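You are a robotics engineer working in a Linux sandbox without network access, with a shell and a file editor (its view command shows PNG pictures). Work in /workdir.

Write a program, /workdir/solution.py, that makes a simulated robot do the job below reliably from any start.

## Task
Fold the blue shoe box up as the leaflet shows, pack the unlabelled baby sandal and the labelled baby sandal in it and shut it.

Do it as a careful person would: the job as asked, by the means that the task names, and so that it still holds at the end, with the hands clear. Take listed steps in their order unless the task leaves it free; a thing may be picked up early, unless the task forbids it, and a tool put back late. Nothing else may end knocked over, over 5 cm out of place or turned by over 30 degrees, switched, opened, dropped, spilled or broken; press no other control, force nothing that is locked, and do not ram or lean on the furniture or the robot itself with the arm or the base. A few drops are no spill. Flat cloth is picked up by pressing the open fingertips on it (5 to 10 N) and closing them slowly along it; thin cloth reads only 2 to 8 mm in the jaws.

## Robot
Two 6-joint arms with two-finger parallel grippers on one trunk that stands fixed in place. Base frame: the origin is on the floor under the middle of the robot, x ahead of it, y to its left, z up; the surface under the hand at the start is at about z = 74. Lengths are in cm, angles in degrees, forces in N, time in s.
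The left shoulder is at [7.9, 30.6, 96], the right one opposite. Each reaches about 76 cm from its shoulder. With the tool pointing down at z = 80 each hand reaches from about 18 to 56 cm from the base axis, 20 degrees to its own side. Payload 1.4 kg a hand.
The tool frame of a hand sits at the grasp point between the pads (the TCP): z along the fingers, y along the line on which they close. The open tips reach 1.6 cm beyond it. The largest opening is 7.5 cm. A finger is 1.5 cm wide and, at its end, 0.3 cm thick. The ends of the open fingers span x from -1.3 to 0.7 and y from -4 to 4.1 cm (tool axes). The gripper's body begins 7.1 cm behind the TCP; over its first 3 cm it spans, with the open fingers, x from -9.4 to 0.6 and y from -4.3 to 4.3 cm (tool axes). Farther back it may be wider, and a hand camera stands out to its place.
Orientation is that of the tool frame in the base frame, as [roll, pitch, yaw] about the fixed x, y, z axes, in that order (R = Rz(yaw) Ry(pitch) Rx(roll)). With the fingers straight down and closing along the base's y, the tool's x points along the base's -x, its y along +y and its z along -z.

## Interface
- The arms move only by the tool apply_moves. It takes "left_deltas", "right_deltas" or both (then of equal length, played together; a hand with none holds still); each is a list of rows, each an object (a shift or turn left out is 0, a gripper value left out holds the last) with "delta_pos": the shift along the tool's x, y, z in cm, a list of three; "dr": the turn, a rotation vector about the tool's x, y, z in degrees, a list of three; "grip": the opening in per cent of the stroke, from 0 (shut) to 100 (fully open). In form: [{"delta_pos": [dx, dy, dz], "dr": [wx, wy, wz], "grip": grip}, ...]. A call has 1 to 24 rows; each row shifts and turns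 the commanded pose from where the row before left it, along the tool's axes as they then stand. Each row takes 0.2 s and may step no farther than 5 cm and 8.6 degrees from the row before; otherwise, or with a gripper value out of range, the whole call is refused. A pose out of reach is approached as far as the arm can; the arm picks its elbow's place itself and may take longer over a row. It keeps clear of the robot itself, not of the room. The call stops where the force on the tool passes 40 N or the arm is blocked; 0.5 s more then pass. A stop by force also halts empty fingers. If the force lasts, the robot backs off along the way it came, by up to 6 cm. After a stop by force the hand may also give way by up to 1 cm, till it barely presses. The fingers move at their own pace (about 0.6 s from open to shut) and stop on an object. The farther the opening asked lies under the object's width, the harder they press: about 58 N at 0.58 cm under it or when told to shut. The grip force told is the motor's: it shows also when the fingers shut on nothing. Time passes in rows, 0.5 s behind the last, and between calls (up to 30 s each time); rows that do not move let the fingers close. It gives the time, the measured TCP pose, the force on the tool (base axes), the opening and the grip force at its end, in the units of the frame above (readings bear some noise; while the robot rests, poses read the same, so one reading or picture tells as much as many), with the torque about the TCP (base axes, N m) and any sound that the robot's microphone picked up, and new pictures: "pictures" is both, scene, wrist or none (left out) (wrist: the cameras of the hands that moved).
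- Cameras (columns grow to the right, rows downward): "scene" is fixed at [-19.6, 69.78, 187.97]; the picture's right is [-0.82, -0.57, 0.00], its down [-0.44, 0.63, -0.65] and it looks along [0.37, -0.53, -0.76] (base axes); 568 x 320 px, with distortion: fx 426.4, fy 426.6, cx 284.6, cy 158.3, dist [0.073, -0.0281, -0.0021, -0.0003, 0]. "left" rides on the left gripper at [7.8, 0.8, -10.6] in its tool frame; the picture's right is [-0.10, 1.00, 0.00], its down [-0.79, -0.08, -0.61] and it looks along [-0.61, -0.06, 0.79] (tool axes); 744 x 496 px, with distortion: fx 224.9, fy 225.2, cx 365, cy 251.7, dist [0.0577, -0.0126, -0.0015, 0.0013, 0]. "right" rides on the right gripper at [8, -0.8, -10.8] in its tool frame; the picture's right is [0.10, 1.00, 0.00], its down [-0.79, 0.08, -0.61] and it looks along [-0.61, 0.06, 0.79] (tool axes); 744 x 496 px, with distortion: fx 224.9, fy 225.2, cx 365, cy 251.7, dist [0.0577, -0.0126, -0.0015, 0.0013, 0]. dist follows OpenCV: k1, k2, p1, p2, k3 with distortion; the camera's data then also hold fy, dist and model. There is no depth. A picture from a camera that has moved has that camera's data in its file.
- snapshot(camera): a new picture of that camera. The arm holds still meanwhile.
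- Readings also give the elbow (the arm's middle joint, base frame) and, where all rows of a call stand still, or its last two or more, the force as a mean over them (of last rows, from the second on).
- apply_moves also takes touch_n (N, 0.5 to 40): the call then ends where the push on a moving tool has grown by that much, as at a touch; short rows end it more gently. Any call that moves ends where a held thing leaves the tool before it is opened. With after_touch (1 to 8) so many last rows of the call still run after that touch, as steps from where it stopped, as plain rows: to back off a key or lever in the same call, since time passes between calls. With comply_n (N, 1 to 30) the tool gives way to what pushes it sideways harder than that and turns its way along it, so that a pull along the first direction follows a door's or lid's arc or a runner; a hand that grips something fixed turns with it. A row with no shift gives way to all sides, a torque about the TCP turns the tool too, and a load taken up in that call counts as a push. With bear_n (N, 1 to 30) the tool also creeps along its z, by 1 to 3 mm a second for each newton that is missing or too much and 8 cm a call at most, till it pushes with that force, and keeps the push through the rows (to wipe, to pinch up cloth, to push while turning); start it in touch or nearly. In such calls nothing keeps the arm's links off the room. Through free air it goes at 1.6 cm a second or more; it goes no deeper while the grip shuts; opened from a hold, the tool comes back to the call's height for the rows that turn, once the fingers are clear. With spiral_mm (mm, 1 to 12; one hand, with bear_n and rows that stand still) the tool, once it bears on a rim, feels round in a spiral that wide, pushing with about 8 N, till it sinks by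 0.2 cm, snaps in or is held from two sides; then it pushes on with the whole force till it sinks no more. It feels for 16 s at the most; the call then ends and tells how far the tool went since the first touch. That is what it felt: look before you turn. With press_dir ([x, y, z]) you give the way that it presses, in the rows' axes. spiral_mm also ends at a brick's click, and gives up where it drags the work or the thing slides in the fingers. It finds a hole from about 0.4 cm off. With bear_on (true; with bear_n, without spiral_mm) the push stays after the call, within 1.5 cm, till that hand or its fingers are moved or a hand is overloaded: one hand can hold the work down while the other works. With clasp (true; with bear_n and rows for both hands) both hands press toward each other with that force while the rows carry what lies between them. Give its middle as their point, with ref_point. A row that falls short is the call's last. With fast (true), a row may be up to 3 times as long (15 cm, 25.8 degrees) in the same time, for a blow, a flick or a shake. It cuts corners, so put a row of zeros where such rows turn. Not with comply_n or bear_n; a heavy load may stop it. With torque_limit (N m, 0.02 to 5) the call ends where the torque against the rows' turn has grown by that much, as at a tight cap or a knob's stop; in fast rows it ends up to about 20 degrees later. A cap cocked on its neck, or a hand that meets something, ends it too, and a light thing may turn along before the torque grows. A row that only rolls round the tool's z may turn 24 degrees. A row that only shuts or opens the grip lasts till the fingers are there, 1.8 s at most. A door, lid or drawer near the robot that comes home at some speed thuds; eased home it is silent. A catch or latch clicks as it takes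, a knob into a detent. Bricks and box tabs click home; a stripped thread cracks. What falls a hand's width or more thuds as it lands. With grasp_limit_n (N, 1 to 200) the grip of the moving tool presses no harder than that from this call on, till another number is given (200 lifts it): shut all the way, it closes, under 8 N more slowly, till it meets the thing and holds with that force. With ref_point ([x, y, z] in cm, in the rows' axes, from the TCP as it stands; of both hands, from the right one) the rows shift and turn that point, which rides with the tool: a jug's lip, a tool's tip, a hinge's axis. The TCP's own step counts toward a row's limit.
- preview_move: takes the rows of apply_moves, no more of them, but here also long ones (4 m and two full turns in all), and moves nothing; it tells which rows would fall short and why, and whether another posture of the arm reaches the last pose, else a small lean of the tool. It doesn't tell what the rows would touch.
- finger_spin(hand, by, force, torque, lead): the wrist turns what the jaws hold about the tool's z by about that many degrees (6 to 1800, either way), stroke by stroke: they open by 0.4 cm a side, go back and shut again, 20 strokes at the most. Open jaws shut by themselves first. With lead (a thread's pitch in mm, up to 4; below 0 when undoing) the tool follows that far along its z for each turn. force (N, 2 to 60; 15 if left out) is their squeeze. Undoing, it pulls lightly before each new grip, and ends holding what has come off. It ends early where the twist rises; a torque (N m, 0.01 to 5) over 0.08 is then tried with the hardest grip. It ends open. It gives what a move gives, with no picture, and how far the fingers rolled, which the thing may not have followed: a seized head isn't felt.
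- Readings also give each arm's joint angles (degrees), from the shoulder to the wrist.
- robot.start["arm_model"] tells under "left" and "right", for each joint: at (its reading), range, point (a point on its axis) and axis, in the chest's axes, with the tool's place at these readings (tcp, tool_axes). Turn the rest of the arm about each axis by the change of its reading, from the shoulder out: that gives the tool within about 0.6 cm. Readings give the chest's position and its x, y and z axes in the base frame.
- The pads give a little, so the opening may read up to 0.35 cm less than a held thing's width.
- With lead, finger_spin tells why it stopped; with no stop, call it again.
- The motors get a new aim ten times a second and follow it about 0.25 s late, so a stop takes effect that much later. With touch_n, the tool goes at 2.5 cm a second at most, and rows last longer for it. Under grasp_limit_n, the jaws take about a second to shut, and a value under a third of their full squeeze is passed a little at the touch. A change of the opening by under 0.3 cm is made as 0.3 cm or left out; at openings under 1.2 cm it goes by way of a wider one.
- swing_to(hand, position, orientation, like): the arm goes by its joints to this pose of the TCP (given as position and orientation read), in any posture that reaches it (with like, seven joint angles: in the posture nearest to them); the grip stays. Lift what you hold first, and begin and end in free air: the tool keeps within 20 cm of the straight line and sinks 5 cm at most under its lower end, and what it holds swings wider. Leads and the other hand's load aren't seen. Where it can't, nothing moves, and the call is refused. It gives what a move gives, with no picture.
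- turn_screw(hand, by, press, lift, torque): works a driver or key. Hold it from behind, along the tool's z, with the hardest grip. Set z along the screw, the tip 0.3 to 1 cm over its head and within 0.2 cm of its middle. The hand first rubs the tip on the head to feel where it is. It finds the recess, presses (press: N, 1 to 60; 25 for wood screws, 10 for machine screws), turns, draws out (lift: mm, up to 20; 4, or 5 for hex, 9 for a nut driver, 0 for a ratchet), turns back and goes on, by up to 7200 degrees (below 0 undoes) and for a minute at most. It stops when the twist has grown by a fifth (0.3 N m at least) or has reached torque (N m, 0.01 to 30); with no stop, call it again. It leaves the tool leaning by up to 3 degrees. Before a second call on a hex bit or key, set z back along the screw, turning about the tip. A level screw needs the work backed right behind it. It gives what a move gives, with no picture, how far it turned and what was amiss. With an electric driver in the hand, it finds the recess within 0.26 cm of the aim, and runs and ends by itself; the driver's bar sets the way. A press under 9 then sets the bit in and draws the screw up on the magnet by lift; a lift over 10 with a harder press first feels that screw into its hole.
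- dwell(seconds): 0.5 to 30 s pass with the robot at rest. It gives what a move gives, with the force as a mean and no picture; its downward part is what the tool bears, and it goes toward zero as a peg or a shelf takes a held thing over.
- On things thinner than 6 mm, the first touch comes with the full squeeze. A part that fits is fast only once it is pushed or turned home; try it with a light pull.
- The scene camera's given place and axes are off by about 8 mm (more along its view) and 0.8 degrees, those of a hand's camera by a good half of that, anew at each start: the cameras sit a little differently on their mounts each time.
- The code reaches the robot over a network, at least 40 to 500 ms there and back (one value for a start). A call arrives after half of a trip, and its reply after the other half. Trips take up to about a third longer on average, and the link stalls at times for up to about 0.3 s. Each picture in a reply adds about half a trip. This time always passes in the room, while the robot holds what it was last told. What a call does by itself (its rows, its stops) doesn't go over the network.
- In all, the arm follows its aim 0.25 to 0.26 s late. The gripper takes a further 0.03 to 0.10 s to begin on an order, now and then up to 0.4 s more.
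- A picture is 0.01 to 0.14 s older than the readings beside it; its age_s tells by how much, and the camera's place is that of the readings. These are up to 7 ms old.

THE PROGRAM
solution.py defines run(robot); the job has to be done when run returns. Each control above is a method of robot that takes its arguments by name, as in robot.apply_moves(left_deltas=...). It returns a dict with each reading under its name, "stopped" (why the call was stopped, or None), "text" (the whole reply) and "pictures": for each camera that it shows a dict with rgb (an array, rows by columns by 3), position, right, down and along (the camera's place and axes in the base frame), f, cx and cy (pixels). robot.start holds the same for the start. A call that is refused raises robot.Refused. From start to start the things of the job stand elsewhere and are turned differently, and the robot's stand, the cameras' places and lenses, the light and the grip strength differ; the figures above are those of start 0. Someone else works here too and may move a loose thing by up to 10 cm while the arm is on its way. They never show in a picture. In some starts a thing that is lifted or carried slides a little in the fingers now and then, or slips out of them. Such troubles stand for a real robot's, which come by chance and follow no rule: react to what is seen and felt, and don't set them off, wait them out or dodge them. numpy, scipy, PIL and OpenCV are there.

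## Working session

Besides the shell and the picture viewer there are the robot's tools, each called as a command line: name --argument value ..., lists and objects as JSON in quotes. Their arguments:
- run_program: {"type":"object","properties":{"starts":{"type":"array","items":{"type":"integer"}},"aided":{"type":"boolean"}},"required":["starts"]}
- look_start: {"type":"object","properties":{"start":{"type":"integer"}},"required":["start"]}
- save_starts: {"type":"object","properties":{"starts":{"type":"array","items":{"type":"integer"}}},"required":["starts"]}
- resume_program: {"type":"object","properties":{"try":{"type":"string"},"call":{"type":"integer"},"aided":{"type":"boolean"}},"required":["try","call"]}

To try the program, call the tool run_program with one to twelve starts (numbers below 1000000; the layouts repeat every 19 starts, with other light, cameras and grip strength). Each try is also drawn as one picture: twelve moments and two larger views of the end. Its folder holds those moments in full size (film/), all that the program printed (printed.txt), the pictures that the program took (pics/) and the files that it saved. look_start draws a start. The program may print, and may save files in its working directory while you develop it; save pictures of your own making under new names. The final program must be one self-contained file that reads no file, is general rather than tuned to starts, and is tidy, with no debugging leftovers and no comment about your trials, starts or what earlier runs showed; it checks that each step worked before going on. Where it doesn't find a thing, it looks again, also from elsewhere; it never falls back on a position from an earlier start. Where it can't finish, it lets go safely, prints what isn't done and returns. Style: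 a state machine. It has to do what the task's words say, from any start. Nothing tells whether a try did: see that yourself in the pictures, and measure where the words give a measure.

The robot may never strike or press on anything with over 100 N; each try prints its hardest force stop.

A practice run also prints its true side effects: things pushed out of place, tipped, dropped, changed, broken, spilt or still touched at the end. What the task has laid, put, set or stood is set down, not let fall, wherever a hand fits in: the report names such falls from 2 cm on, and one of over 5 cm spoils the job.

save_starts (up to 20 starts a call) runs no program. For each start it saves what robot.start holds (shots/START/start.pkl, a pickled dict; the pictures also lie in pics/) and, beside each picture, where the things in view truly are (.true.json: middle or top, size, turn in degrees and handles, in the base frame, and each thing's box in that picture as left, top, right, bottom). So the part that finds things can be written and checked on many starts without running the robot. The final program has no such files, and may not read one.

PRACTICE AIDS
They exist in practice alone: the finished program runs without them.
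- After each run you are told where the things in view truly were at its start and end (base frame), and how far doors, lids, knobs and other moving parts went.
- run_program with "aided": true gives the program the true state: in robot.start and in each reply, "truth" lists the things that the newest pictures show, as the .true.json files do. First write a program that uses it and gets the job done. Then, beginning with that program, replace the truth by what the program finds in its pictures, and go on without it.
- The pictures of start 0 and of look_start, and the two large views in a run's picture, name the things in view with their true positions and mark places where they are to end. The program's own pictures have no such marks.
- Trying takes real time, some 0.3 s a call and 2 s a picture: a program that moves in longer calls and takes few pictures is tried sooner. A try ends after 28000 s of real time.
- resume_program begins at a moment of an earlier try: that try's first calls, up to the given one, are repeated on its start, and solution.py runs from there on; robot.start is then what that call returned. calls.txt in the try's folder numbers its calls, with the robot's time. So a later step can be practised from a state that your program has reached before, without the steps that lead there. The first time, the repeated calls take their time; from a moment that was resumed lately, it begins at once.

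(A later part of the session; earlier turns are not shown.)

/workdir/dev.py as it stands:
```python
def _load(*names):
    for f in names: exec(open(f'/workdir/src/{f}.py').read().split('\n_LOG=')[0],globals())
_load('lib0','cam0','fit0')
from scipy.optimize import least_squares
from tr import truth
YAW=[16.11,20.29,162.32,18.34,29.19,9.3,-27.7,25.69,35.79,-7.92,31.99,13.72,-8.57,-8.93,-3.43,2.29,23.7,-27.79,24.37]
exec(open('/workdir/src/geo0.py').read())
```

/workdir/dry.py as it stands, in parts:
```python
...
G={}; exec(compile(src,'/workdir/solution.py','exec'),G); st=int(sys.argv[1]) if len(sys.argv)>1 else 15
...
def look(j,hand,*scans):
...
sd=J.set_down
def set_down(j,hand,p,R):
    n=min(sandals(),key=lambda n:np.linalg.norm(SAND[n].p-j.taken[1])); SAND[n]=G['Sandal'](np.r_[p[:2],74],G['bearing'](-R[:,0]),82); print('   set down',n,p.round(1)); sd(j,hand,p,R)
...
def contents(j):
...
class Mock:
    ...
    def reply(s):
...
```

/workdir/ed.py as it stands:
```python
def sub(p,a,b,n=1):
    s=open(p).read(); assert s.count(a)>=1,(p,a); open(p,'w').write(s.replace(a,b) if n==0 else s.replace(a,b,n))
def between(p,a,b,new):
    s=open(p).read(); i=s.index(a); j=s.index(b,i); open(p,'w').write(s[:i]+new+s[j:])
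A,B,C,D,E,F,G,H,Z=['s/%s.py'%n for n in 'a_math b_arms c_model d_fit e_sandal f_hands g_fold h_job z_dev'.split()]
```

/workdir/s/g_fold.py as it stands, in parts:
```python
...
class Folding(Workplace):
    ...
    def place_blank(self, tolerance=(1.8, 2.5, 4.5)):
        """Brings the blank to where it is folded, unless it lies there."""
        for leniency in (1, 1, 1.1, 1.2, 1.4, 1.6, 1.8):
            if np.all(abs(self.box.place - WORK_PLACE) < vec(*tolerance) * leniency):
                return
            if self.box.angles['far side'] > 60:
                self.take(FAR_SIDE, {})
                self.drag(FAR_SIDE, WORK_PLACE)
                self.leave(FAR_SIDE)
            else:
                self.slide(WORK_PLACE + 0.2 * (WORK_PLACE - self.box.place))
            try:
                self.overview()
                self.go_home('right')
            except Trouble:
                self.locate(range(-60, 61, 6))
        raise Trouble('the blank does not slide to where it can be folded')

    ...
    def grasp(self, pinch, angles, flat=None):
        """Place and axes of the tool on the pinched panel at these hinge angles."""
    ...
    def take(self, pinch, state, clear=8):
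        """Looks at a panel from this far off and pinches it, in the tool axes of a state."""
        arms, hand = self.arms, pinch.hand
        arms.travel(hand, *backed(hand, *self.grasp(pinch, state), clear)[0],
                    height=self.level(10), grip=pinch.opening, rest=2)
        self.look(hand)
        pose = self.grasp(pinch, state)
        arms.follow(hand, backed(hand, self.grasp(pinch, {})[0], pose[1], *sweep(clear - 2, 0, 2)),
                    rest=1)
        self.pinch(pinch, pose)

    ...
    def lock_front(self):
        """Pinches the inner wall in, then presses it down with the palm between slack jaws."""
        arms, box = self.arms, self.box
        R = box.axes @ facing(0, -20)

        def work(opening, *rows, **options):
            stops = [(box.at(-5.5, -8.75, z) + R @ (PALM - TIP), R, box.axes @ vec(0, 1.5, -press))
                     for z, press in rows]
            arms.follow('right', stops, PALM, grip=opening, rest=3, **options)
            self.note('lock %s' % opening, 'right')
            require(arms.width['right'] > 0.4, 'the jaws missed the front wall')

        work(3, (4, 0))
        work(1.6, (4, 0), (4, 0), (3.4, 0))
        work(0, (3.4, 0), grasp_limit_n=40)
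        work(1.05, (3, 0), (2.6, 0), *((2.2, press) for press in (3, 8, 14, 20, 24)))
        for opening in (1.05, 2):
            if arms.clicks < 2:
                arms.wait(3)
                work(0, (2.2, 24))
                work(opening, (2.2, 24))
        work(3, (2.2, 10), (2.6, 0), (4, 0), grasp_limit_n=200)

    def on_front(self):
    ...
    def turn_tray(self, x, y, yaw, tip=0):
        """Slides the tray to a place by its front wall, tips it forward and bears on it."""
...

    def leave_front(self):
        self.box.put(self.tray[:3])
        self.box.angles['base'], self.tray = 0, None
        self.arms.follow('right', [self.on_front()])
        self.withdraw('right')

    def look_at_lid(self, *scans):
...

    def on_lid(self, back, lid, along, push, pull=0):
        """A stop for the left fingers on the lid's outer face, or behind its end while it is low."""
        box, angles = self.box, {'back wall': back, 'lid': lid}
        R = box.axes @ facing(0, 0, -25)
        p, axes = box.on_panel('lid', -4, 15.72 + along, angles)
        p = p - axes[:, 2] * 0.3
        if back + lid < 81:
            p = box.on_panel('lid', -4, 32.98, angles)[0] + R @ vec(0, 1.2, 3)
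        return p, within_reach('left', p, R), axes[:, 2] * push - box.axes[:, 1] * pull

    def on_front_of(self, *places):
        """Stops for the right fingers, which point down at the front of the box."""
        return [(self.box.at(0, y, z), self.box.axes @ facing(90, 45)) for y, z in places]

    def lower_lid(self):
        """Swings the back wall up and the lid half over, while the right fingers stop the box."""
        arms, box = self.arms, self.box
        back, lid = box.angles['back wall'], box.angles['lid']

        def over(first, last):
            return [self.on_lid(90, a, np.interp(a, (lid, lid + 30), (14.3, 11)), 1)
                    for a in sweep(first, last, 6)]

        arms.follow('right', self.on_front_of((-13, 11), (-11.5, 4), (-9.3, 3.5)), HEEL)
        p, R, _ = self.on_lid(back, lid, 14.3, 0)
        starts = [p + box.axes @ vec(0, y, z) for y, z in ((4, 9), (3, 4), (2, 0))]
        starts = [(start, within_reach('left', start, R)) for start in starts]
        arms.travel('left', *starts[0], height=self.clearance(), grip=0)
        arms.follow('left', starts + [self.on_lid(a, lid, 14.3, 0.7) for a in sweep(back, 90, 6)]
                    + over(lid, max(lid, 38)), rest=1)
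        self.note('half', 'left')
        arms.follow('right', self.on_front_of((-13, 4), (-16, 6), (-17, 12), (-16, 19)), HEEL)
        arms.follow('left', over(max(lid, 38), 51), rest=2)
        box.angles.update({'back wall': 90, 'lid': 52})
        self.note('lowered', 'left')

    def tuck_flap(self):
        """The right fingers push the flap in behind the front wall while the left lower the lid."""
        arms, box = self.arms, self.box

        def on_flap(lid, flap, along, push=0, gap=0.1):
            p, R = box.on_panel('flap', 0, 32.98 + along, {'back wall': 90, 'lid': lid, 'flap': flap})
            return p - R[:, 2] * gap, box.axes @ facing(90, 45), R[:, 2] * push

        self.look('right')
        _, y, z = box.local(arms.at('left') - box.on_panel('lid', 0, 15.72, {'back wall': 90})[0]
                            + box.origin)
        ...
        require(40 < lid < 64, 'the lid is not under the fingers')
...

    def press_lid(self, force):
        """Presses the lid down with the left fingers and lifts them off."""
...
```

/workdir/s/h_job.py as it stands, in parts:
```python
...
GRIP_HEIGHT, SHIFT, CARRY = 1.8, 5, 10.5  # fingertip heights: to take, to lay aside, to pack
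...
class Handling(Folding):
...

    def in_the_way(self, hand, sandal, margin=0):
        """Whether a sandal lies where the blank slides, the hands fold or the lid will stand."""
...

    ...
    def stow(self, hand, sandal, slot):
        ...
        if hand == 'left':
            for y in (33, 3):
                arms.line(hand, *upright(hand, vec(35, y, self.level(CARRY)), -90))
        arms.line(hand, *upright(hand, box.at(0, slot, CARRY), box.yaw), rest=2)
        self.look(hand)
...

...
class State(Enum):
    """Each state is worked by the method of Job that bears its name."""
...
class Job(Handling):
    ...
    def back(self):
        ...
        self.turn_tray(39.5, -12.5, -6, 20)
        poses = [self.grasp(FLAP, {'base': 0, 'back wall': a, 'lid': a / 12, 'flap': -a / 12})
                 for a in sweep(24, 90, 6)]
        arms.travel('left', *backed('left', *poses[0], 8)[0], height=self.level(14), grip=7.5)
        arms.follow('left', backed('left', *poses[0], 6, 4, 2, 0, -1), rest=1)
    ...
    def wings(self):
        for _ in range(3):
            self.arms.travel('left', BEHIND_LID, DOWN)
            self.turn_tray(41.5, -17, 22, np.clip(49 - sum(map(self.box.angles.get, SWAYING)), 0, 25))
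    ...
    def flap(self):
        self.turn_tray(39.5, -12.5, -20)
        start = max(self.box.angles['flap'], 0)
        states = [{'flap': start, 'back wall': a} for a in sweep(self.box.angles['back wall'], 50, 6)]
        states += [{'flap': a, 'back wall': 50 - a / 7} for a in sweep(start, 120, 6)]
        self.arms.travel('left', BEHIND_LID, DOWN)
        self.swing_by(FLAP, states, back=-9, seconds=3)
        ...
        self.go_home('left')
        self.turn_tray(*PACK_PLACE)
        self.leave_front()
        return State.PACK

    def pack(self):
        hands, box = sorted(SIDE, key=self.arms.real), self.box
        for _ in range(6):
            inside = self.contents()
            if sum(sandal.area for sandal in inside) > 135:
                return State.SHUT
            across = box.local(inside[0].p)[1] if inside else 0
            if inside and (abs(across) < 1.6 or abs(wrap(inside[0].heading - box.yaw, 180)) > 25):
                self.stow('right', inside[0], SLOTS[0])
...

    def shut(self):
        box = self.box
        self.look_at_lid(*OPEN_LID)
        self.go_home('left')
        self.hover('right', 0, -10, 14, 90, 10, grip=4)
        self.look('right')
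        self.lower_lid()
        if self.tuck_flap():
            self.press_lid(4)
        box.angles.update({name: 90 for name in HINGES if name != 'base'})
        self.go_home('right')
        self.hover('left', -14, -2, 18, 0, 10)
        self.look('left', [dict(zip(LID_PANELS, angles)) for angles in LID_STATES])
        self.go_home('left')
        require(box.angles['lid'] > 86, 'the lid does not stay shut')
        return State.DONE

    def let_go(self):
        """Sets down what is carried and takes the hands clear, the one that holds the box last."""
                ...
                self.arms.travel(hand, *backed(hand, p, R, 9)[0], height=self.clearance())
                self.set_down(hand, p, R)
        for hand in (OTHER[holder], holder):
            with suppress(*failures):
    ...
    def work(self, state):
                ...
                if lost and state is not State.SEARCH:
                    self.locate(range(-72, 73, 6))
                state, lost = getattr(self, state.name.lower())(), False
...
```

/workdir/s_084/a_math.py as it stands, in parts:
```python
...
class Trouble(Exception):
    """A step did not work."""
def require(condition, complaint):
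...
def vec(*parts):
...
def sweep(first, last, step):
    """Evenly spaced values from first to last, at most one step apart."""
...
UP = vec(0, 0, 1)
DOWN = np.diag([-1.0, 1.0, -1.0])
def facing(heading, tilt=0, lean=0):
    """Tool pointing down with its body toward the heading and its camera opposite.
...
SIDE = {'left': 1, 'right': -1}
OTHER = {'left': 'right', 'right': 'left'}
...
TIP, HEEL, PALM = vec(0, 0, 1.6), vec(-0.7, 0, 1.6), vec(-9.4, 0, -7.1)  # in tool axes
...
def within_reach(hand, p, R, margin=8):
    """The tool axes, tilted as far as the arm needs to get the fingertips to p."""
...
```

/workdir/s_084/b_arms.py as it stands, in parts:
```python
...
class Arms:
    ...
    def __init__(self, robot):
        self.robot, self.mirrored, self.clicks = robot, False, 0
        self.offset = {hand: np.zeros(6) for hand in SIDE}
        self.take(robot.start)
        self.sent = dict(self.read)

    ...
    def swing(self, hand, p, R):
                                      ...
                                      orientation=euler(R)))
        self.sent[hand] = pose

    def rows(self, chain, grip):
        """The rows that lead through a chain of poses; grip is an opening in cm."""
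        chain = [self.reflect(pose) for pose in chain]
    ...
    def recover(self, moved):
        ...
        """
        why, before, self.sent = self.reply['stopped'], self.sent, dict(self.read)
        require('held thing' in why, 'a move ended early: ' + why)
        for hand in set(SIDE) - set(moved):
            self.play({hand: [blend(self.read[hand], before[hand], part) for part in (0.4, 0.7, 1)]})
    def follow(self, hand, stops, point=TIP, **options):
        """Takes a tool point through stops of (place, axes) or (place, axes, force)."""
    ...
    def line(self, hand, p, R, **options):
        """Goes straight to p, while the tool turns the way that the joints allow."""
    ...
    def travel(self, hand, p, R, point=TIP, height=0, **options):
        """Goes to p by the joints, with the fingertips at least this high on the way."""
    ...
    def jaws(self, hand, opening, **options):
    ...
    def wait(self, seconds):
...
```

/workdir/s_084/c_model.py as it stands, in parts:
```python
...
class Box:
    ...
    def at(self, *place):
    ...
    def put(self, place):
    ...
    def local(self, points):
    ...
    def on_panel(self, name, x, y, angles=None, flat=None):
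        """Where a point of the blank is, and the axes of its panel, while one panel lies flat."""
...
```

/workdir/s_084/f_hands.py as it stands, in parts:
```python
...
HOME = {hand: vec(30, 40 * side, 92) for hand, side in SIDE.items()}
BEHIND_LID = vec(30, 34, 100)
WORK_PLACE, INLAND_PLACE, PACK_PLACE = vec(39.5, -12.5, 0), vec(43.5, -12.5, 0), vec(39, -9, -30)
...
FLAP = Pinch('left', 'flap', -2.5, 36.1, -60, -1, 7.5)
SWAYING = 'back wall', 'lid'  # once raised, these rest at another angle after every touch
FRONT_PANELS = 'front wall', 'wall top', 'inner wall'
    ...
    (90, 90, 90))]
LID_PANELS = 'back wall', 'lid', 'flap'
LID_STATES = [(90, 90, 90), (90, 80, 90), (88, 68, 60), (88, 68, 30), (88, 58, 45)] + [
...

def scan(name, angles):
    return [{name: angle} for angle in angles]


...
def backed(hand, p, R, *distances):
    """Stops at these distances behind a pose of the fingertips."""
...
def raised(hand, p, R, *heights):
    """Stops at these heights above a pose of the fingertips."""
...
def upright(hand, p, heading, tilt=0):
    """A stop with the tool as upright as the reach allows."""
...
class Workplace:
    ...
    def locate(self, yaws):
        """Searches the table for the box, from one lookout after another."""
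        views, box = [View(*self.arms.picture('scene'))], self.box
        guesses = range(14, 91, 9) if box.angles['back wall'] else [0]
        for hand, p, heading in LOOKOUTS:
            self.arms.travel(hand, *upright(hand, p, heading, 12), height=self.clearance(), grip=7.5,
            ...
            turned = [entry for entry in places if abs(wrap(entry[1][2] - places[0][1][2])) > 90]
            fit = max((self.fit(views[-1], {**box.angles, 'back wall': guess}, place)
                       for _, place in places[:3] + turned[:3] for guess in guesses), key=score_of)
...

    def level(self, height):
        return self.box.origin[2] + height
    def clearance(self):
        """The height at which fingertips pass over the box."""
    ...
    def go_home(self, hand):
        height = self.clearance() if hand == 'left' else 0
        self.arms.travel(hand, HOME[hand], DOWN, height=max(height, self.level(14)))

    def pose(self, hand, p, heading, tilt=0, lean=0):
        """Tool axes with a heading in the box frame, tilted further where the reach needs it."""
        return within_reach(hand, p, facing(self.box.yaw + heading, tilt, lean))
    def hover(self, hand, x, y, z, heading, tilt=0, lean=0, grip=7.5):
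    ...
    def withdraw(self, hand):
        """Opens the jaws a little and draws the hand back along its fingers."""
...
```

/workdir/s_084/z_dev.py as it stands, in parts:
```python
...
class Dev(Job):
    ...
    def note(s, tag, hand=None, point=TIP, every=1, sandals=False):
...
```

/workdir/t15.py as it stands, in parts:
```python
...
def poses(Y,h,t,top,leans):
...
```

View /workdir/v/a.png

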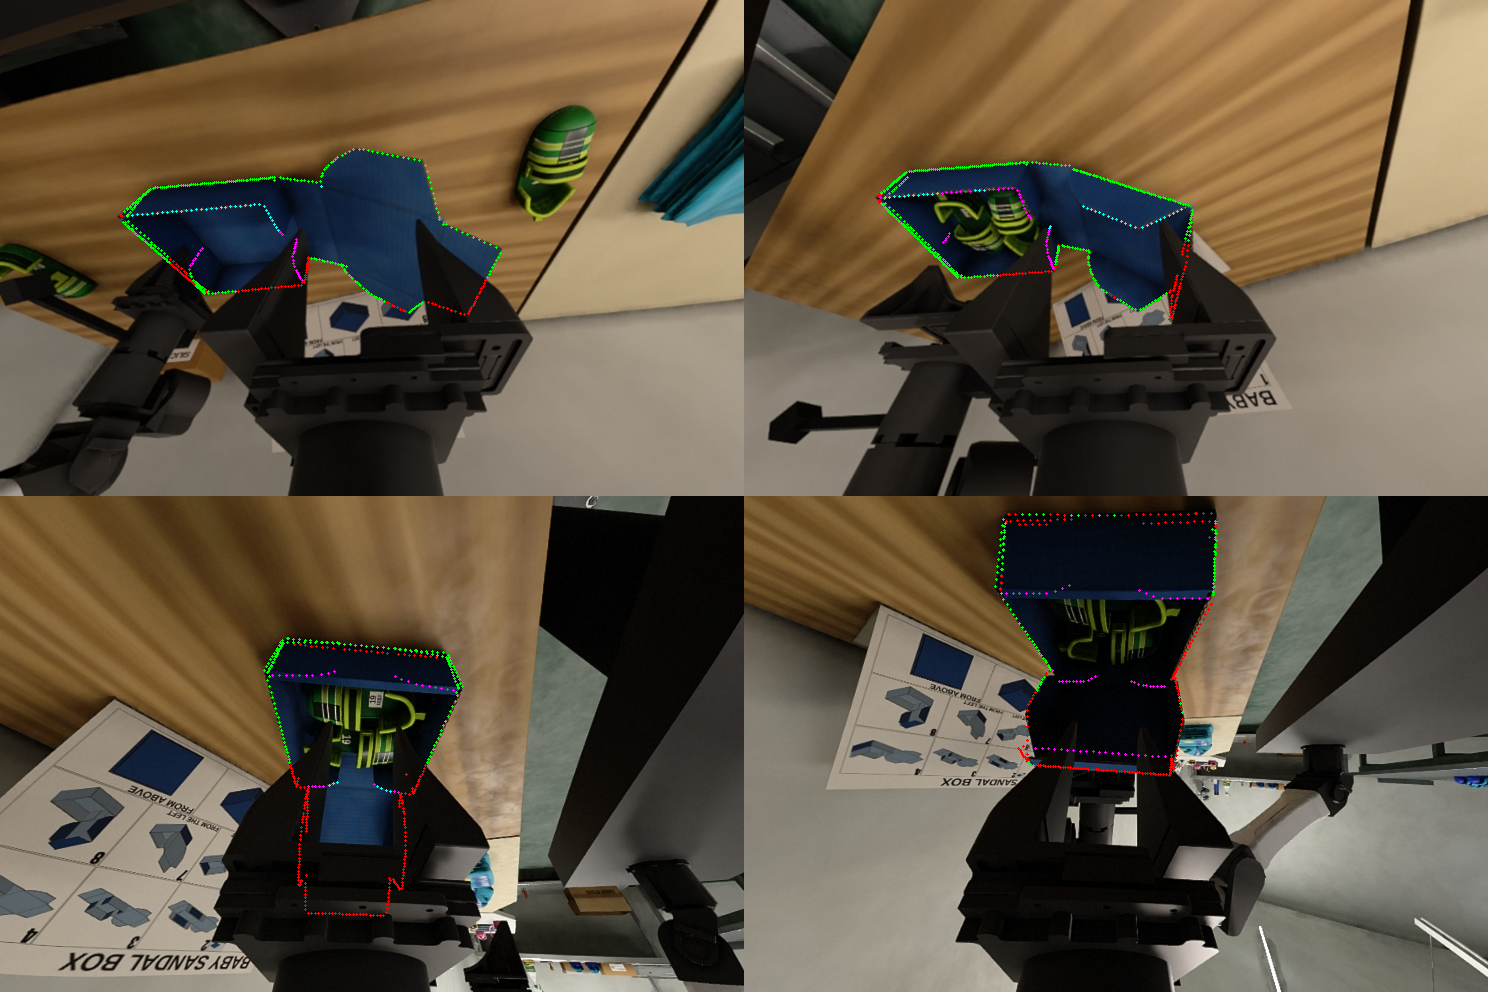

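```bash
cd /workdir && cat > e085.py <<'EOF'
from ed import *
# --- commanded pose is only known roughly after a stop
sub(B,"""        self.offset = {hand: np.zeros(6) for hand in SIDE}
""","""        self.offset = {hand: np.zeros(6) for hand in SIDE}
        self.adrift = set()  # after a stop, a hand's commanded pose is known only roughly
""")
sub(B,"""        self.sent[hand] = pose

""","""        self.sent[hand] = pose
        self.adrift.discard(hand)

""")
sub(B,"""        why, before, self.sent = self.reply['stopped'], self.sent, dict(self.read)
""","""        why, before, self.sent = self.reply['stopped'], self.sent, dict(self.read)
        self.adrift = set(SIDE)
""")
sub(F,"""        self.arms.travel(hand, HOME[hand], DOWN, height=max(height, self.level(14)))
""","""        self.arms.travel(hand, HOME[hand], DOWN, height=max(height, self.level(14)))
        if hand in self.arms.adrift:
            self.arms.swing(hand, HOME[hand], DOWN)
""")
# --- lock
sub(G,"""        for opening in (1.05, 2):
            if arms.clicks < 2:
                arms.wait(3)
                work(0, (2.2, 24))
                work(opening, (2.2, 24))
""","""        for opening in (1.05, 2):
            arms.wait(3)
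            work(0, (2.2, 24))
            work(opening, (2.2, 24))
""")
# --- back wall: keep the card taut
sub(H,"""        poses = [self.grasp(FLAP, {'base': 0, 'back wall': a, 'lid': a / 12, 'flap': -a / 12})
                 for a in sweep(24, 90, 6)]
""","""        poses = []
        for a in sweep(24, 90, 6):
            p, R = self.grasp(FLAP, {'base': 0, 'back wall': a, 'lid': a / 12, 'flap': -a / 12})
            poses.append((p + UP * TAUT * (a - 24) / 66, R))
""")
sub(F,"""SWAYING = """,'''TAUT = 1  # the flap is drawn up by this much more, so that the lid's own crease stays straight
SWAYING = ''')
# --- flap
sub(H,"""        start = max(self.box.angles['flap'], 0)
        states = [{'flap': start, 'back wall': a} for a in sweep(self.box.angles['back wall'], 50, 6)]
        states += [{'flap': a, 'back wall': 50 - a / 7} for a in sweep(start, 120, 6)]
""","""        start, top = max(self.box.angles['flap'], 0), min(54 - self.box.angles['lid'], 50)
        states = [{'flap': start, 'back wall': a} for a in sweep(self.box.angles['back wall'], top, 6)]
        states += [{'flap': a, 'back wall': top - a / 7} for a in sweep(start, 120, 6)]
""")
# --- carrying and setting down
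between(H,"    def set_down(","    def in_the_way(",'''    def set_down(self, hand, p, R, short=3.2):
        """Lowers the sandal till it rests and lets go, unless it stays too far short of p."""
        arms = self.arms
        stops = raised(hand, p, R, *sweep(max(arms.at(hand)[2] - p[2], 2), 2, 2), 1, 0.4, 0)
        arms.follow(hand, stops + [(p, R, -2 * UP)], rest=2)
        self.note('down', hand, sandals=True)
        if arms.at(hand)[2] > p[2] + short:
            arms.follow(hand, stops[::-1])
            raise Trouble('a sandal meets something on its way down')
        arms.jaws(hand, 6.4, grasp_limit_n=200)
        self.taken = None
        arms.follow(hand, backed(hand, p, R, 1, 3, 6, 9, 11), rest=2)

''')
sub(H,"""                self.set_down(hand, p, R)
        for hand in (OTHER""","""                self.set_down(hand, p, R, short=np.inf)
        for hand in (OTHER""")
sub(H,"""            for y in (33, 3):
                arms.line(hand, *upright(hand, vec(35, y, self.level(CARRY)), -90))
""","""            for x, y, heading in ((32, 34, -60), (29, 3, -80)):
                arms.line(hand, *upright(hand, vec(x, y, self.level(CARRY + 2)), heading))
""")
sub(H,"""        self.look(hand)
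        require(arms.width[hand] > 2, 'a sandal slipped out of the jaws')
""","""        self.look(hand)
        require(arms.width[hand] > 2, 'a sandal slipped out of the jaws')
        require(self.box_near(PACK_PLACE, (5, 5, 15)), 'the box has moved away')
""")
sub(F,"""    def level(self, height):""","""    def box_near(self, place, tolerance):
        return np.all(abs(self.box.place - place) < tolerance)

    def level(self, height):""")
sub(G,"""            if np.all(abs(self.box.place - WORK_PLACE) < vec(*tolerance) * leniency):""","""            if self.box_near(WORK_PLACE, vec(*tolerance) * leniency):""")
sub(G,"""    def leave_front(self):
        self.box.put(self.tray[:3])
        self.box.angles['base'], self.tray = 0, None
        self.arms.follow('right', [self.on_front()])
        self.withdraw('right')
""","""    def place_tray(self):
        \"\"\"Slides the tray to where it is packed and shut, and lets go of it.\"\"\"
        self.turn_tray(*PACK_PLACE)
        self.box.put(PACK_PLACE)
        self.tray = None
        self.arms.follow('right', [self.on_front()])
        self.withdraw('right')
""")
sub(H,"""        self.turn_tray(*PACK_PLACE)
        self.leave_front()
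""","""        self.place_tray()
""")
sub(H,"""        for _ in range(6):
            inside = self.contents()
            if sum""","""        for _ in range(6):
            inside = self.contents()
            if not self.box_near(PACK_PLACE, (3, 3, 9)):
                self.place_tray()
                continue
            if sum""")
# --- looking for the box again
sub(F,"""        guesses = range(14, 91, 9) if box.angles['back wall'] else [0]
""","""        guesses = LID_POSES if box.angles['back wall'] else [{}]
""")
sub(F,"""{**box.angles, 'back wall': guess}, place)""","""{**box.angles, **guess}, place)""")
between(F,"LID_PANELS = ","\n\ndef scan(",'''LID_POSES = [{'back wall': back, 'lid': lid} for back, lid in (
    *((back, lid) for back in range(16, 91, 12) for lid in (3, 25, 47)), (88, 65), (90, 90))]
LID_STATES = [{'back wall': back, 'lid': lid, 'flap': flap} for back, lid, flap in (
    (90, 90, 90), (90, 80, 90), (88, 68, 60), (88, 68, 30), (88, 58, 45),
    *((back, lid, 60) for back in range(25, 91, 13) for lid in (5, 35, 50)))]
''')
sub(H,"""                    self.locate(range(-72, 73, 6))""","""                    self.locate(self.box.yaw + np.arange(-42, 43, 6))""")
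# --- shutting
between(G,"    def on_lid(","    def tuck_flap(",'''    def on_lid(self, back, lid, along, push, pull=0):
        """A stop for the left fingers on the lid's outer face, or behind its end while it is low."""
        box, angles = self.box, {'back wall': back, 'lid': lid}
        R = box.axes @ facing(0, 0, -np.interp(lid, (38, 51), (36, 25)))
        p, axes = box.on_panel('lid', -4, 15.72 + along, angles)
        p = p - axes[:, 2] * 0.3
        if back + lid < 66:
            p = box.on_panel('lid', -4, 32.98, angles)[0] + R @ vec(0, 1.2, 3.5)
        return p, within_reach('left', p, R), axes[:, 2] * push - box.axes[:, 1] * pull

    def on_front_of(self, *places):
        """Stops for the right fingers, which point down at the front of the box."""
        return [(self.box.at(0, y, z), self.box.axes @ facing(90, 45)) for y, z in places]

    def lower_lid(self):
        """Swings the back wall up and the lid half over, while the right fingers stop the box.

        The lid is pushed near its crease till the wings are past the ears, where they would catch.
        """
        arms, box = self.arms, self.box
        self.hover('right', 0, -10, 14, 90, 10, grip=4)
        self.look('right')
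        arms.follow('right', self.on_front_of((-13, 11), (-11.5, 4), (-9.3, 3.5)), HEEL)
        self.look_at_lid()
        back, lid = box.angles['back wall'], box.angles['lid']
        p, R, _ = self.on_lid(back, lid, 13.8, 0)
        starts = [p + box.axes @ vec(0, y, z) for y, z in ((5, 10), (4.5, 4), (3, 0))]
        starts = [(start, within_reach('left', start, R)) for start in starts]
        arms.travel('left', *starts[0], height=self.clearance(), grip=0)
        arms.follow('left', starts + [self.on_lid(a, lid, 13.8, 0.7) for a in sweep(back, 90, 6)], rest=1)
        self.note('upright', 'left')
        arms.follow('left', [self.on_lid(90, max(lid, a), along, 0.7) for a, along in (
            (3, 11), (6, 8.5), (10, 6), (15, 4.5), (22, 4.5), (30, 5), (38, 6))], rest=1)
        self.note('half', 'left')
        arms.follow('right', self.on_front_of((-13, 4), (-16, 6), (-17, 12), (-16, 19)), HEEL)
        arms.follow('left', [self.on_lid(90, max(lid, a), along, 1) for a, along in (
            (42, 8), (46, 9.5), (51, 11))], rest=2)
        box.angles.update({'back wall': 90, 'lid': 52})
        self.note('lowered', 'left')

''')
between(H,"    def shut(self):","    def let_go(",'''    def shut(self):
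        self.look_at_lid(LID_POSES)
        if not self.is_shut():
            self.lower_lid()
            if self.tuck_flap():
                self.press_lid(4)
            self.go_home('right')
            self.box.angles.update(LID_STATES[0])
            self.hover('left', -14, -2, 18, 0, 10)
            self.look('left', LID_STATES)
        for hand in SIDE:
            self.go_home(hand)
        require(self.is_shut(), 'the lid does not stay shut')
        return State.DONE

''')
open(G,'a').write('''
    def is_shut(self):
        """Whether the lid's front edge is down at the front wall."""
        _, y, z = self.box.local(self.box.on_panel('lid', 0, 32.98)[0])
        return y < -7 and z < 7.9
''')
EOF
python3 e085.py && sed -n 110,176p s/c_model.py && grep -n "def best_places" -A32 s/d_fit.py && grep -n "def within_reach" -B14 -A12 s/a_math.py; cat dry.py | head -60
```

```text
PANELS = {name: Panel(*spec) for name, spec in make_panels().items()}
HINGES = list(PANELS)
ON_TABLE = UP * CARD / 2, np.eye(3)


def cut_rim(name):
    """Which points of a panel's rim lie on a cut edge, not on a crease."""
    panel = PANELS[name]
    joined = [other for key, other in PANELS.items() if key == panel.parent or other.parent == name]
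    return ~np.any([other.covers(panel.rim + 0.1 * panel.rim_normals) for other in joined], 0)


CUT_RIMS = {name: cut_rim(name) for name in PANELS}


def panel_frames(angles):
    """The pose of each panel in the box frame."""
    frames = {}
    for name, panel in PANELS.items():
        p, R = frames.get(panel.parent, ON_TABLE)
        turn = from_rotvec(panel.axis * angles[name])
        frames[name] = p + R @ (panel.hinge - turn @ panel.hinge), R @ turn
    return frames


def carries(hinge, name):
    return name is not None and (name == hinge or carries(hinge, PANELS[name].parent))


def card_spots(angles):
    """Points spread over all the card, in the box frame."""
    return np.vstack([p + PANELS[name].spots @ R.T for name, (p, R) in panel_frames(angles).items()])


class Box:
    """Where the box stands and how far each hinge is folded."""

    def __init__(self, x, y, yaw, table):
        self.origin, self.yaw = vec(x, y, table), yaw
        self.angles = dict.fromkeys(HINGES, 0.0)

    @property
    def axes(self):
        return rot_z(self.yaw)

    def at(self, *place):
        return self.origin + self.axes @ np.ravel(place)

    @property
    def place(self):
        return np.r_[self.origin[:2], self.yaw]

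    def put(self, place):
        *self.origin[:2], self.yaw = place

    def local(self, points):
        return (points - self.origin) @ self.axes

    def top(self):
        return card_spots(self.angles)[:, 2].max()

    def on_panel(self, name, x, y, angles=None, flat=None):
        """Where a point of the blank is, and the axes of its panel, while one panel lies flat."""
        frames = panel_frames({**self.angles, **(angles or {})})
        (p, R), (p0, R0) = frames[name], frames.get(flat, ON_TABLE)
        return self.at(R0.T @ (p + R @ vec(x, y, 0) - p0) + UP * CARD / 2), self.axes @ R0.T @ R
152:def best_places(views, angles, table, xs, ys, yaws):
153-    """For each yaw, the votes for the best of these places of the box, and that place."""
154-    spots, results = card_spots(angles), []
155-    origins = np.stack(np.meshgrid(xs, ys, [table]), -1).reshape(-1, 1, 3)
156-    for yaw in yaws:
157-        points = origins + spots @ rot_z(yaw).T
158-        votes = sum(view.at(view.votes, points) for view in views).mean(1)
159-        results.append((votes.max(), (*origins[votes.argmax(), 0, :2], yaw)))
160-    return sorted(results, reverse=True)
161-
162-
163-# ---------------------------------------------------------------- calibrating the arms
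164-
165-OPEN_TIPS = np.array([[0.7, 3.9, 1.45], [0.7, -3.9, 1.45]])
166-
167-
168-def find_fingertip(bright, guess):
169-    """The pixel of a dark fingertip's point near the guess, or None."""
170-    x0, y0 = int(guess[0]) - 24, int(guess[1]) - 24
171-    patch = cv2.GaussianBlur(bright[y0:y0 + 48, x0:x0 + 48].astype(np.float32), (0, 0), 0.6)
172-    patch = cv2.resize(patch, None, fx=4, fy=4, interpolation=cv2.INTER_CUBIC)
173-    dark = np.percentile(patch[-24:], 12)
174-    behind = cv2.dilate(cv2.medianBlur(np.clip(patch, 0, 255).astype(np.uint8), 9),
175-                        np.ones((25, 25)))
176-    mask = patch < dark + np.maximum(0.5 * (behind - dark), 14)
177-    count, labels, stats, _ = cv2.connectedComponentsWithStats(mask.astype(np.uint8))
178-    rising = [k for k in range(1, count) if stats[k, 1] + stats[k, 3] == 192 and stats[k, 4] > 500]
179-    if not rising:
180-        return None
181-    finger = max(rising, key=lambda k: stats[k, 4])
182-    top = stats[finger, 1]
183-    columns = np.nonzero(labels[top + 4:top + 24] == finger)[1]
184-    if not (8 < top < 160 and 200 < len(columns) < 900):
142-    """How far the soft joints yield when this tool point exerts the force."""
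143-    def place(angles):
144-        p, R = forward(hand, angles)
145-        return (p + R @ point) / 100
146-    jacobian = np.array([place(q + 1e-3 * e) - place(q) for e in np.eye(6)]) / np.radians(1e-3)
147-    return np.degrees(jacobian @ force / JOINT_STIFFNESS)
148-
149-
150-def tilted(hand, p, R, most):
151-    """Tool axes at p that tilt the fingers farther and farther away from the shoulder."""
152-    axis = unit(np.cross(p - shoulder(hand), UP))
153-    return (from_rotvec(axis * tilt) @ R for tilt in range(0, most + 1, 2))
154-
155-
156:def within_reach(hand, p, R, margin=8):
157-    """The tool axes, tilted as far as the arm needs to get the fingertips to p."""
158-    for axes in tilted(hand, p, R, 48):
159-        q = inverse(hand, p - axes @ TIP, axes)
160-        if q[2] > JOINT_MIN[2] + margin and q[3] < JOINT_MAX[3] - margin / 2:
161-            break
162-    return axes
163-
164-
165-def outward(hand, p):
166-    """The heading that needs no roll of the wrist at p."""
167-    return bearing(p - shoulder(hand))
168-
import sys,os,pickle,numpy as np,base64,warnings
from scipy.spatial.transform import Rotation as Rot
warnings.simplefilter('ignore')
os.makedirs('/tmp/dry',exist_ok=True); src=open('/workdir/solution.py').read(); os.chdir('/tmp/dry')
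G={}; exec(compile(src,'/workdir/solution.py','exec'),G); st=int(sys.argv[1]) if len(sys.argv)>1 else 15
LIM=float(sys.argv[2]) if len(sys.argv)>2 else 1.5
sys.path.insert(0,'/workdir'); from tr import truth
import dev as D
SEQ={}; G['DRY']=True; J=G['Dev']; T=truth(st)
class FakeFit: good=True; score=1
def look(j,hand,*scans):
    if scans and "wall top" in scans[0][0]:
        k=SEQ['F']=SEQ.get('F',-1)+1; j.box.angles.update(G['FRONT_STATES'][[0,0,1,1,-1][min(k,4)]]); scans=()
    for n in [n for g in scans for n in g[0]]:
        k=SEQ[n]=SEQ.get(n,-1)+1
        seq=[12,86] if "side" in n else [25] if n=="back wall" else [67] if n=="flap" else [11] if n=='wall top' else [90] if n=='lid' else [85]
        j.box.angles[n]=seq[min(k,len(seq)-1)]
    return G['View'].__new__(G['View'])
J.look=look; J.seen=lambda *a:None
def fit(j,*a,**k): f=FakeFit(); f.angles=j.box.angles; return f
J.fit=fit
def adopt(j,*a):
    if not SEQ.get('found'): SEQ['found']=1; j.box.put(j.true_box()[:3])
J.adopt=adopt if not G.get('STATE') else lambda *a:None
G['best_places']=lambda *a:[(1,(0,0,0))]
C=G['Calibration']; C.add_view=lambda *a:None; C.solve=lambda s:True
SAND={}
def sandals():
    if not SAND:
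        m=-1 if G['JOB'].arms.mirrored else 1
        for n,t in T.items():
            if n.endswith('baby sandal'): SAND[n]=G['Sandal'](np.array([t['centre'][0],m*t['centre'][1],74.]),m*(t['yaw']+90),82)
    return SAND
G['see_sandals']=lambda v,z:list(sandals().values())
sd=J.set_down
def set_down(j,hand,p,R):
    n=min(sandals(),key=lambda n:np.linalg.norm(SAND[n].p-j.taken[1])); SAND[n]=G['Sandal'](np.r_[p[:2],74],G['bearing'](-R[:,0]),82); print('   set down',n,p.round(1)); sd(j,hand,p,R)
J.set_down=set_down
def contents(j):
    j.hover('right',0,0,15,90); return [s for s in sandals().values() if max(abs(j.box.local(s.p)))<9]
J.contents=contents
fs=J.free_spot
def free_spot(j,hand,views): return fs(j,hand,[G['View'](*j.arms.seen(j.arms.robot.start['pictures'][n])) for n in ('scene',j.arms.real(hand))])
J.free_spot=free_spot
A=G['Arms']; order=A.order
class Pose(tuple): pass
def noforce(s,hand,point,p,R,force=None):
    o=Pose(order(s,hand,point,p,R,force*np.array([1,1,0]) if os.environ.get('SLIP') and force is not None else None))
    o.forced=order(s,hand,point,p,R,force); return o
A.order=noforce
from scipy.spatial import cKDTree
def linkgap(a,b):
    cut=lambda S:(S[0][S[1]>=9],S[1][S[1]>=9])
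    return min(D.gap(cut(a),b),D.gap(a,cut(b)))
play=A.play; LAST={}
def checked(s,paths,**k):
    w=(9,); b=99
    for goals in list(zip(*paths.values()))[::-2][::-1]:
        for h,g in zip(paths,goals): LAST[h]=getattr(g,'forced',g)
        S={h:D.arm_skin(h,*LAST.get(h,s.sent[h]),s.width[h]) for h in ('left','right')}; w=min(w,linkgap(*S.values()))
```

```bash
cd /workdir && cat > e085b.py <<'EOF'
from ed import *
between(H,"    def shut(self):","    def let_go(",'''    def shut(self):
        if not self.is_shut():
            self.lower_lid()
            if self.tuck_flap():
                self.press_lid(4)
            self.go_home('right')
        self.box.angles.update(LID_STATES[0])
        self.hover('left', -14, -2, 18, 0, 10)
        self.look('left', LID_STATES)
        self.go_home('left')
        require(self.is_shut(), 'the lid does not stay shut')
        return State.DONE

''')
sub(G,"""        self.look_at_lid()
        back, lid""","""        self.look_at_lid(LID_POSES)
        back, lid""")
s=open('dry.py').read()
s=s.replace("def look(j,hand,*scans):\n","def look(j,hand,*scans):\n    if scans and (scans[0] is G['LID_POSES'] or scans[0] is G['LID_STATES']): scans=()\n")
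s=s.replace("def set_down(j,hand,p,R):","def set_down(j,hand,p,R,**k):")
open('dry.py','w').write(s)
EOF
python3 e085b.py && python3 mk.py 'j.limit=3; GO' && (python3 dry.py 4 | grep -vE "set down" | tail -32 | cut -c1-200); sed -n 60,120p dry.py; grep -n "CHECKPOINT" runs/085_start5/log.txt runs/085_start4/log.txt | tail -22 | grep -E "front|back|pack|shut"
```

```text
lock_front:1356 < front:1757 | card 0.2 ('right', 'plate')
lock_front:1357 < front:1757 | card 0.2 ('right', 'plate')
lift_hold:1115 < release:1121 < front:1763 | card 0.5 ('left', 'f1up')
back:1775 | card 0.3 ('left', 'f2up')
withdraw:1090 < back:1783 | card 1.1 ('left', 'f1up')
wings:1790 | joint 0.8
turn_tray:1383 < wings:1791 | card 1.1 ('right', 'f2up')
take:1266 < swing_by:1297 < wings:1795 | joint 0.9
bend:1277 < swing_by:1298 < wings:1795 | card 0.7 ('left', 'plate')
bend:1277 < swing_by:1298 < wings:1795 | card 0.1 ('left', 'plate')
bend:1280 < swing_by:1298 < wings:1795 | card 0.2 ('left', 'plate')
wings:1797 | joint 0.8
take:1266 < swing_by:1297 < wings:1795 | joint 2.6
bend:1277 < swing_by:1298 < wings:1795 | card 0.7 ('left', 'plate')
bend:1277 < swing_by:1298 < wings:1795 | card 0.1 ('left', 'plate')
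bend:1280 < swing_by:1298 < wings:1795 | card 0.2 ('left', 'plate')
wings:1797 | joint 0.8
flap:1809 | joint 0.8
take:1266 < swing_by:1297 < flap:1810 | joint 2.7
pinch:1259 < take:1272 < swing_by:1297 | card 1.1 ('left', 'f1up')
bend:1277 < swing_by:1298 < flap:1810 | card 1.1 ('left', 'f1up')
set_down:1556 < stow:1618 < pack:1835 | card 0.5 ('left', 'f1up')
set_down:1556 < stow:1618 < pack:1835 | card 0.5 ('right', 'f2up')
lower_lid:1427 < shut:1844 | joint 2.3
lower_lid:1428 < shut:1844 | card 0.1 ('left', 'f1up')
tuck_flap:1454 < shut:1845 | card 0.4 ('right', 'f1up')
tuck_flap:1459 < shut:1845 | card 0.1 ('right', 'f1up')
tuck_flap:1464 < shut:1845 | card 0.1 ('left', 'f2up')
press_lid:1471 < shut:1846 | card 0.1 ('left', 'f1up')
press_lid:1475 < shut:1846 | card 0.1 ('left', 'f2up')
The sandals are packed and the box is shut.
dry ok 323 calls 833 s
        for h,g in zip(paths,goals): LAST[h]=getattr(g,'forced',g)
        S={h:D.arm_skin(h,*LAST.get(h,s.sent[h]),s.width[h]) for h in ('left','right')}; w=min(w,linkgap(*S.values()))
        for h in paths: X,I=S[h]; b=min(b,X[(I<9)&(X[:,2]<84.5),0].min(initial=99))
    if b<18: print(where(),'| command body %.1f'%b)
    if w[0]<LIM+1: print(where(),'| command',float(w[0]),w[1:])
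    return play(s,paths,**k)
A.play=checked
def where():
    f=sys._getframe(); o=[]
    while f:
        if f.f_code.co_filename.endswith('solution.py') and isinstance(f.f_locals.get('self'),G['Job']) and f.f_code.co_name!='work': o.append(f.f_code.co_name+':'+str(f.f_lineno)+(' '+str(f.f_locals['name']) if 'name' in f.f_locals and not o else ''))
        f=f.f_back
    return ' < '.join(o[:3])
GRID={n:(lambda g:np.vstack([g[(g@P.normals.T<=P.limits).all(1)],P.rim]))(np.array([[x,y,0] for x in np.arange(-15.3,15.4,.6) for y in np.arange(-23,39,.6)])) for n,P in G['PANELS'].items()}
def cardtree():
    b=G['JOB'].box
    if b is None: return cKDTree(np.zeros((1,3)))
    return cKDTree(np.vstack([(GRID[n]@R.T+p)@b.axes.T+b.origin for n,(p,R) in G['panel_frames'](b.angles).items()]))
class Mock:
    class Refused(Exception): pass
    def __init__(s):
        s.start=pickle.load(open(f'/workdir/shots/{st}/start.pkl','rb')); s.start['truth']=list(truth(st).values()); s.t=0; s.n=0
        s.P={h:(np.array(s.start[h+'_position']),D.rpy(s.start[h+'_orientation'])) for h in ('left','right')}; s.w={'left':7.5,'right':7.5}
        if G.get('STATE'):
            d=pickle.loads(G['zlib'].decompress(base64.b64decode(G['STATE']))); s.P=dict(d['arms']['sent']); s.start['truth']=list(d['things'].values()); s.start=s.reply()
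    def least(s,h):
        j=G.get('JOB')
        if j is None: return 0
        return 3.9 if 'lift' in where() or (j.taken and j.arms.real(j.taken[0])==h) else .7 if 'take_front' in where() or 'lock_front' in where() or (j.tray is not None and j.arms.real('right')==h) else .16
    def reply(s):
        r=dict(s.start); s.t+=.6; s.n+=1; r['time']=round(s.t,1)
        for h,(p,R) in s.P.items():
            r[h+'_position']=list(p); r[h+'_orientation']=list(Rot.from_matrix(R).as_euler('xyz',degrees=True)); r[h+'_width']=max(s.w[h],s.least(h))
        if 'lock_front' in where(): r['heard']='click'
        return r
    def swing_to(s,hand,position,orientation): s.P[hand]=(np.array(position),D.rpy(orientation)); return s.reply()
    def snapshot(s,camera): return s.reply()
    def dwell(s,seconds): s.t+=seconds; return s.reply()
    def apply_moves(s,**k):
        worst=(9,); cw=(9,); K=cardtree(); body=99; low=99; mq=99; a=G['JOB'].arms
        N=max(len(k.get(h+'_deltas',[])) for h in s.P); assert N<=24
        for i in range(N):
            for h in s.P:
                if h+'_deltas' not in k: continue
                r=k[h+'_deltas'][i]; p,R=s.P[h]; d=np.array(r.get('delta_pos',[0,0,0.])); w=np.array(r.get('dr',[0,0,0.]))
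                assert np.linalg.norm(d)<=5 and np.linalg.norm(w)<=8.6,(d,w)
                s.P[h]=(p+R@d,R@Rot.from_rotvec(np.radians(w)).as_matrix()); s.w[h]=r.get('grip',s.w[h]/.075)*.075
                mq=min(mq,G['joint_margin'](G['inverse'](h,*s.P[h])))
            if i%2==0 or i==N-1:
                S={a.real(h):D.arm_skin(a.real(h),*a.true_pose(a.real(h),a.reflect(s.P[h])),s.w[h]) for h in s.P}
                worst=min(worst,D.gap(*S.values())+(i,))
                for h in S:
                    if a.real(h)+'_deltas' in k:
                        X,I=S[h]; m=(I<9)&(X[:,2]<84.5)
                        if m.any(): body=min(body,X[m,0].min())
                        m=(I!=0)&(I!=2); d=K.query(X[m],distance_upper_bound=3)[0]; cw=min(cw,(round(d.min(),1),h,D.PART[I[m][d.argmin()]]))
                        low=min(low,X[(I>3)|(I==1)|(I==3),2].min())
        o=[]
        if worst[0]<LIM: o.append(f'hands {float(worst[0])} {worst[1:]}')
        if cw[0]<1.2: o.append(f'card {float(cw[0])} {cw[1:]}')
        if body<17.3: o.append(f'body x={body:.1f}')
runs/085_start5/log.txt:129:CHECKPOINT pack16 827.1 
runs/085_start5/log.txt:146:CHECKPOINT shut17 903.9 
runs/085_start5/log.txt:154:CHECKPOINT shut18 938.3 lost
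runs/085_start4/log.txt:62:CHECKPOINT front9 534.5 
runs/085_start4/log.txt:72:CHECKPOINT ajar_front10 583.1 
runs/085_start4/log.txt:94:CHECKPOINT back12 651.8 
runs/085_start4/log.txt:118:CHECKPOINT pack15 807.0 
runs/085_start4/log.txt:129:CHECKPOINT pack16 862.8 lost
runs/085_start4/log.txt:141:CHECKPOINT pack17 926.6 lost
```

```bash
cd /workdir && grep -n "^DOWN\|def facing" -A3 s/a_math.py && cat > e085c.py <<'EOF'
from ed import *
s=open(H).read()
s=s.replace("self.arms.travel('left', BEHIND_LID, DOWN)","self.go_behind_lid()")
open(H,'w').write(s)
sub(F,"""    def pose(self, hand, p""","""    def go_behind_lid(self):
        self.arms.travel('left', *upright('left', BEHIND_LID, 0))

    def pose(self, hand, p""")
EOF
python3 e085c.py && python3 mk.py 'j.limit=3; GO' && (python3 dry.py 7 | grep -vE "card|set down" | tail -32 | cut -c1-200)
```

```text
77:DOWN = np.diag([-1.0, 1.0, -1.0])
78-
79-
80:def facing(heading, tilt=0, lean=0):
81-    """Tool pointing down with its body toward the heading and its camera opposite.
82-
83-    A tilt takes the fingertips toward the heading, a lean to the left of it.
go_home:1070 < survey:1053 < calibrate:1659 | joint 1.8
go_home:1070 < survey:1053 < calibrate:1659 | joint 2.3
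take:1269 < swing_by:1300 < wings:1798 | joint 1.9
lower_lid:1430 < shut:1847 | joint 2.3
The sandals are packed and the box is shut.
dry ok 323 calls 831 s
```

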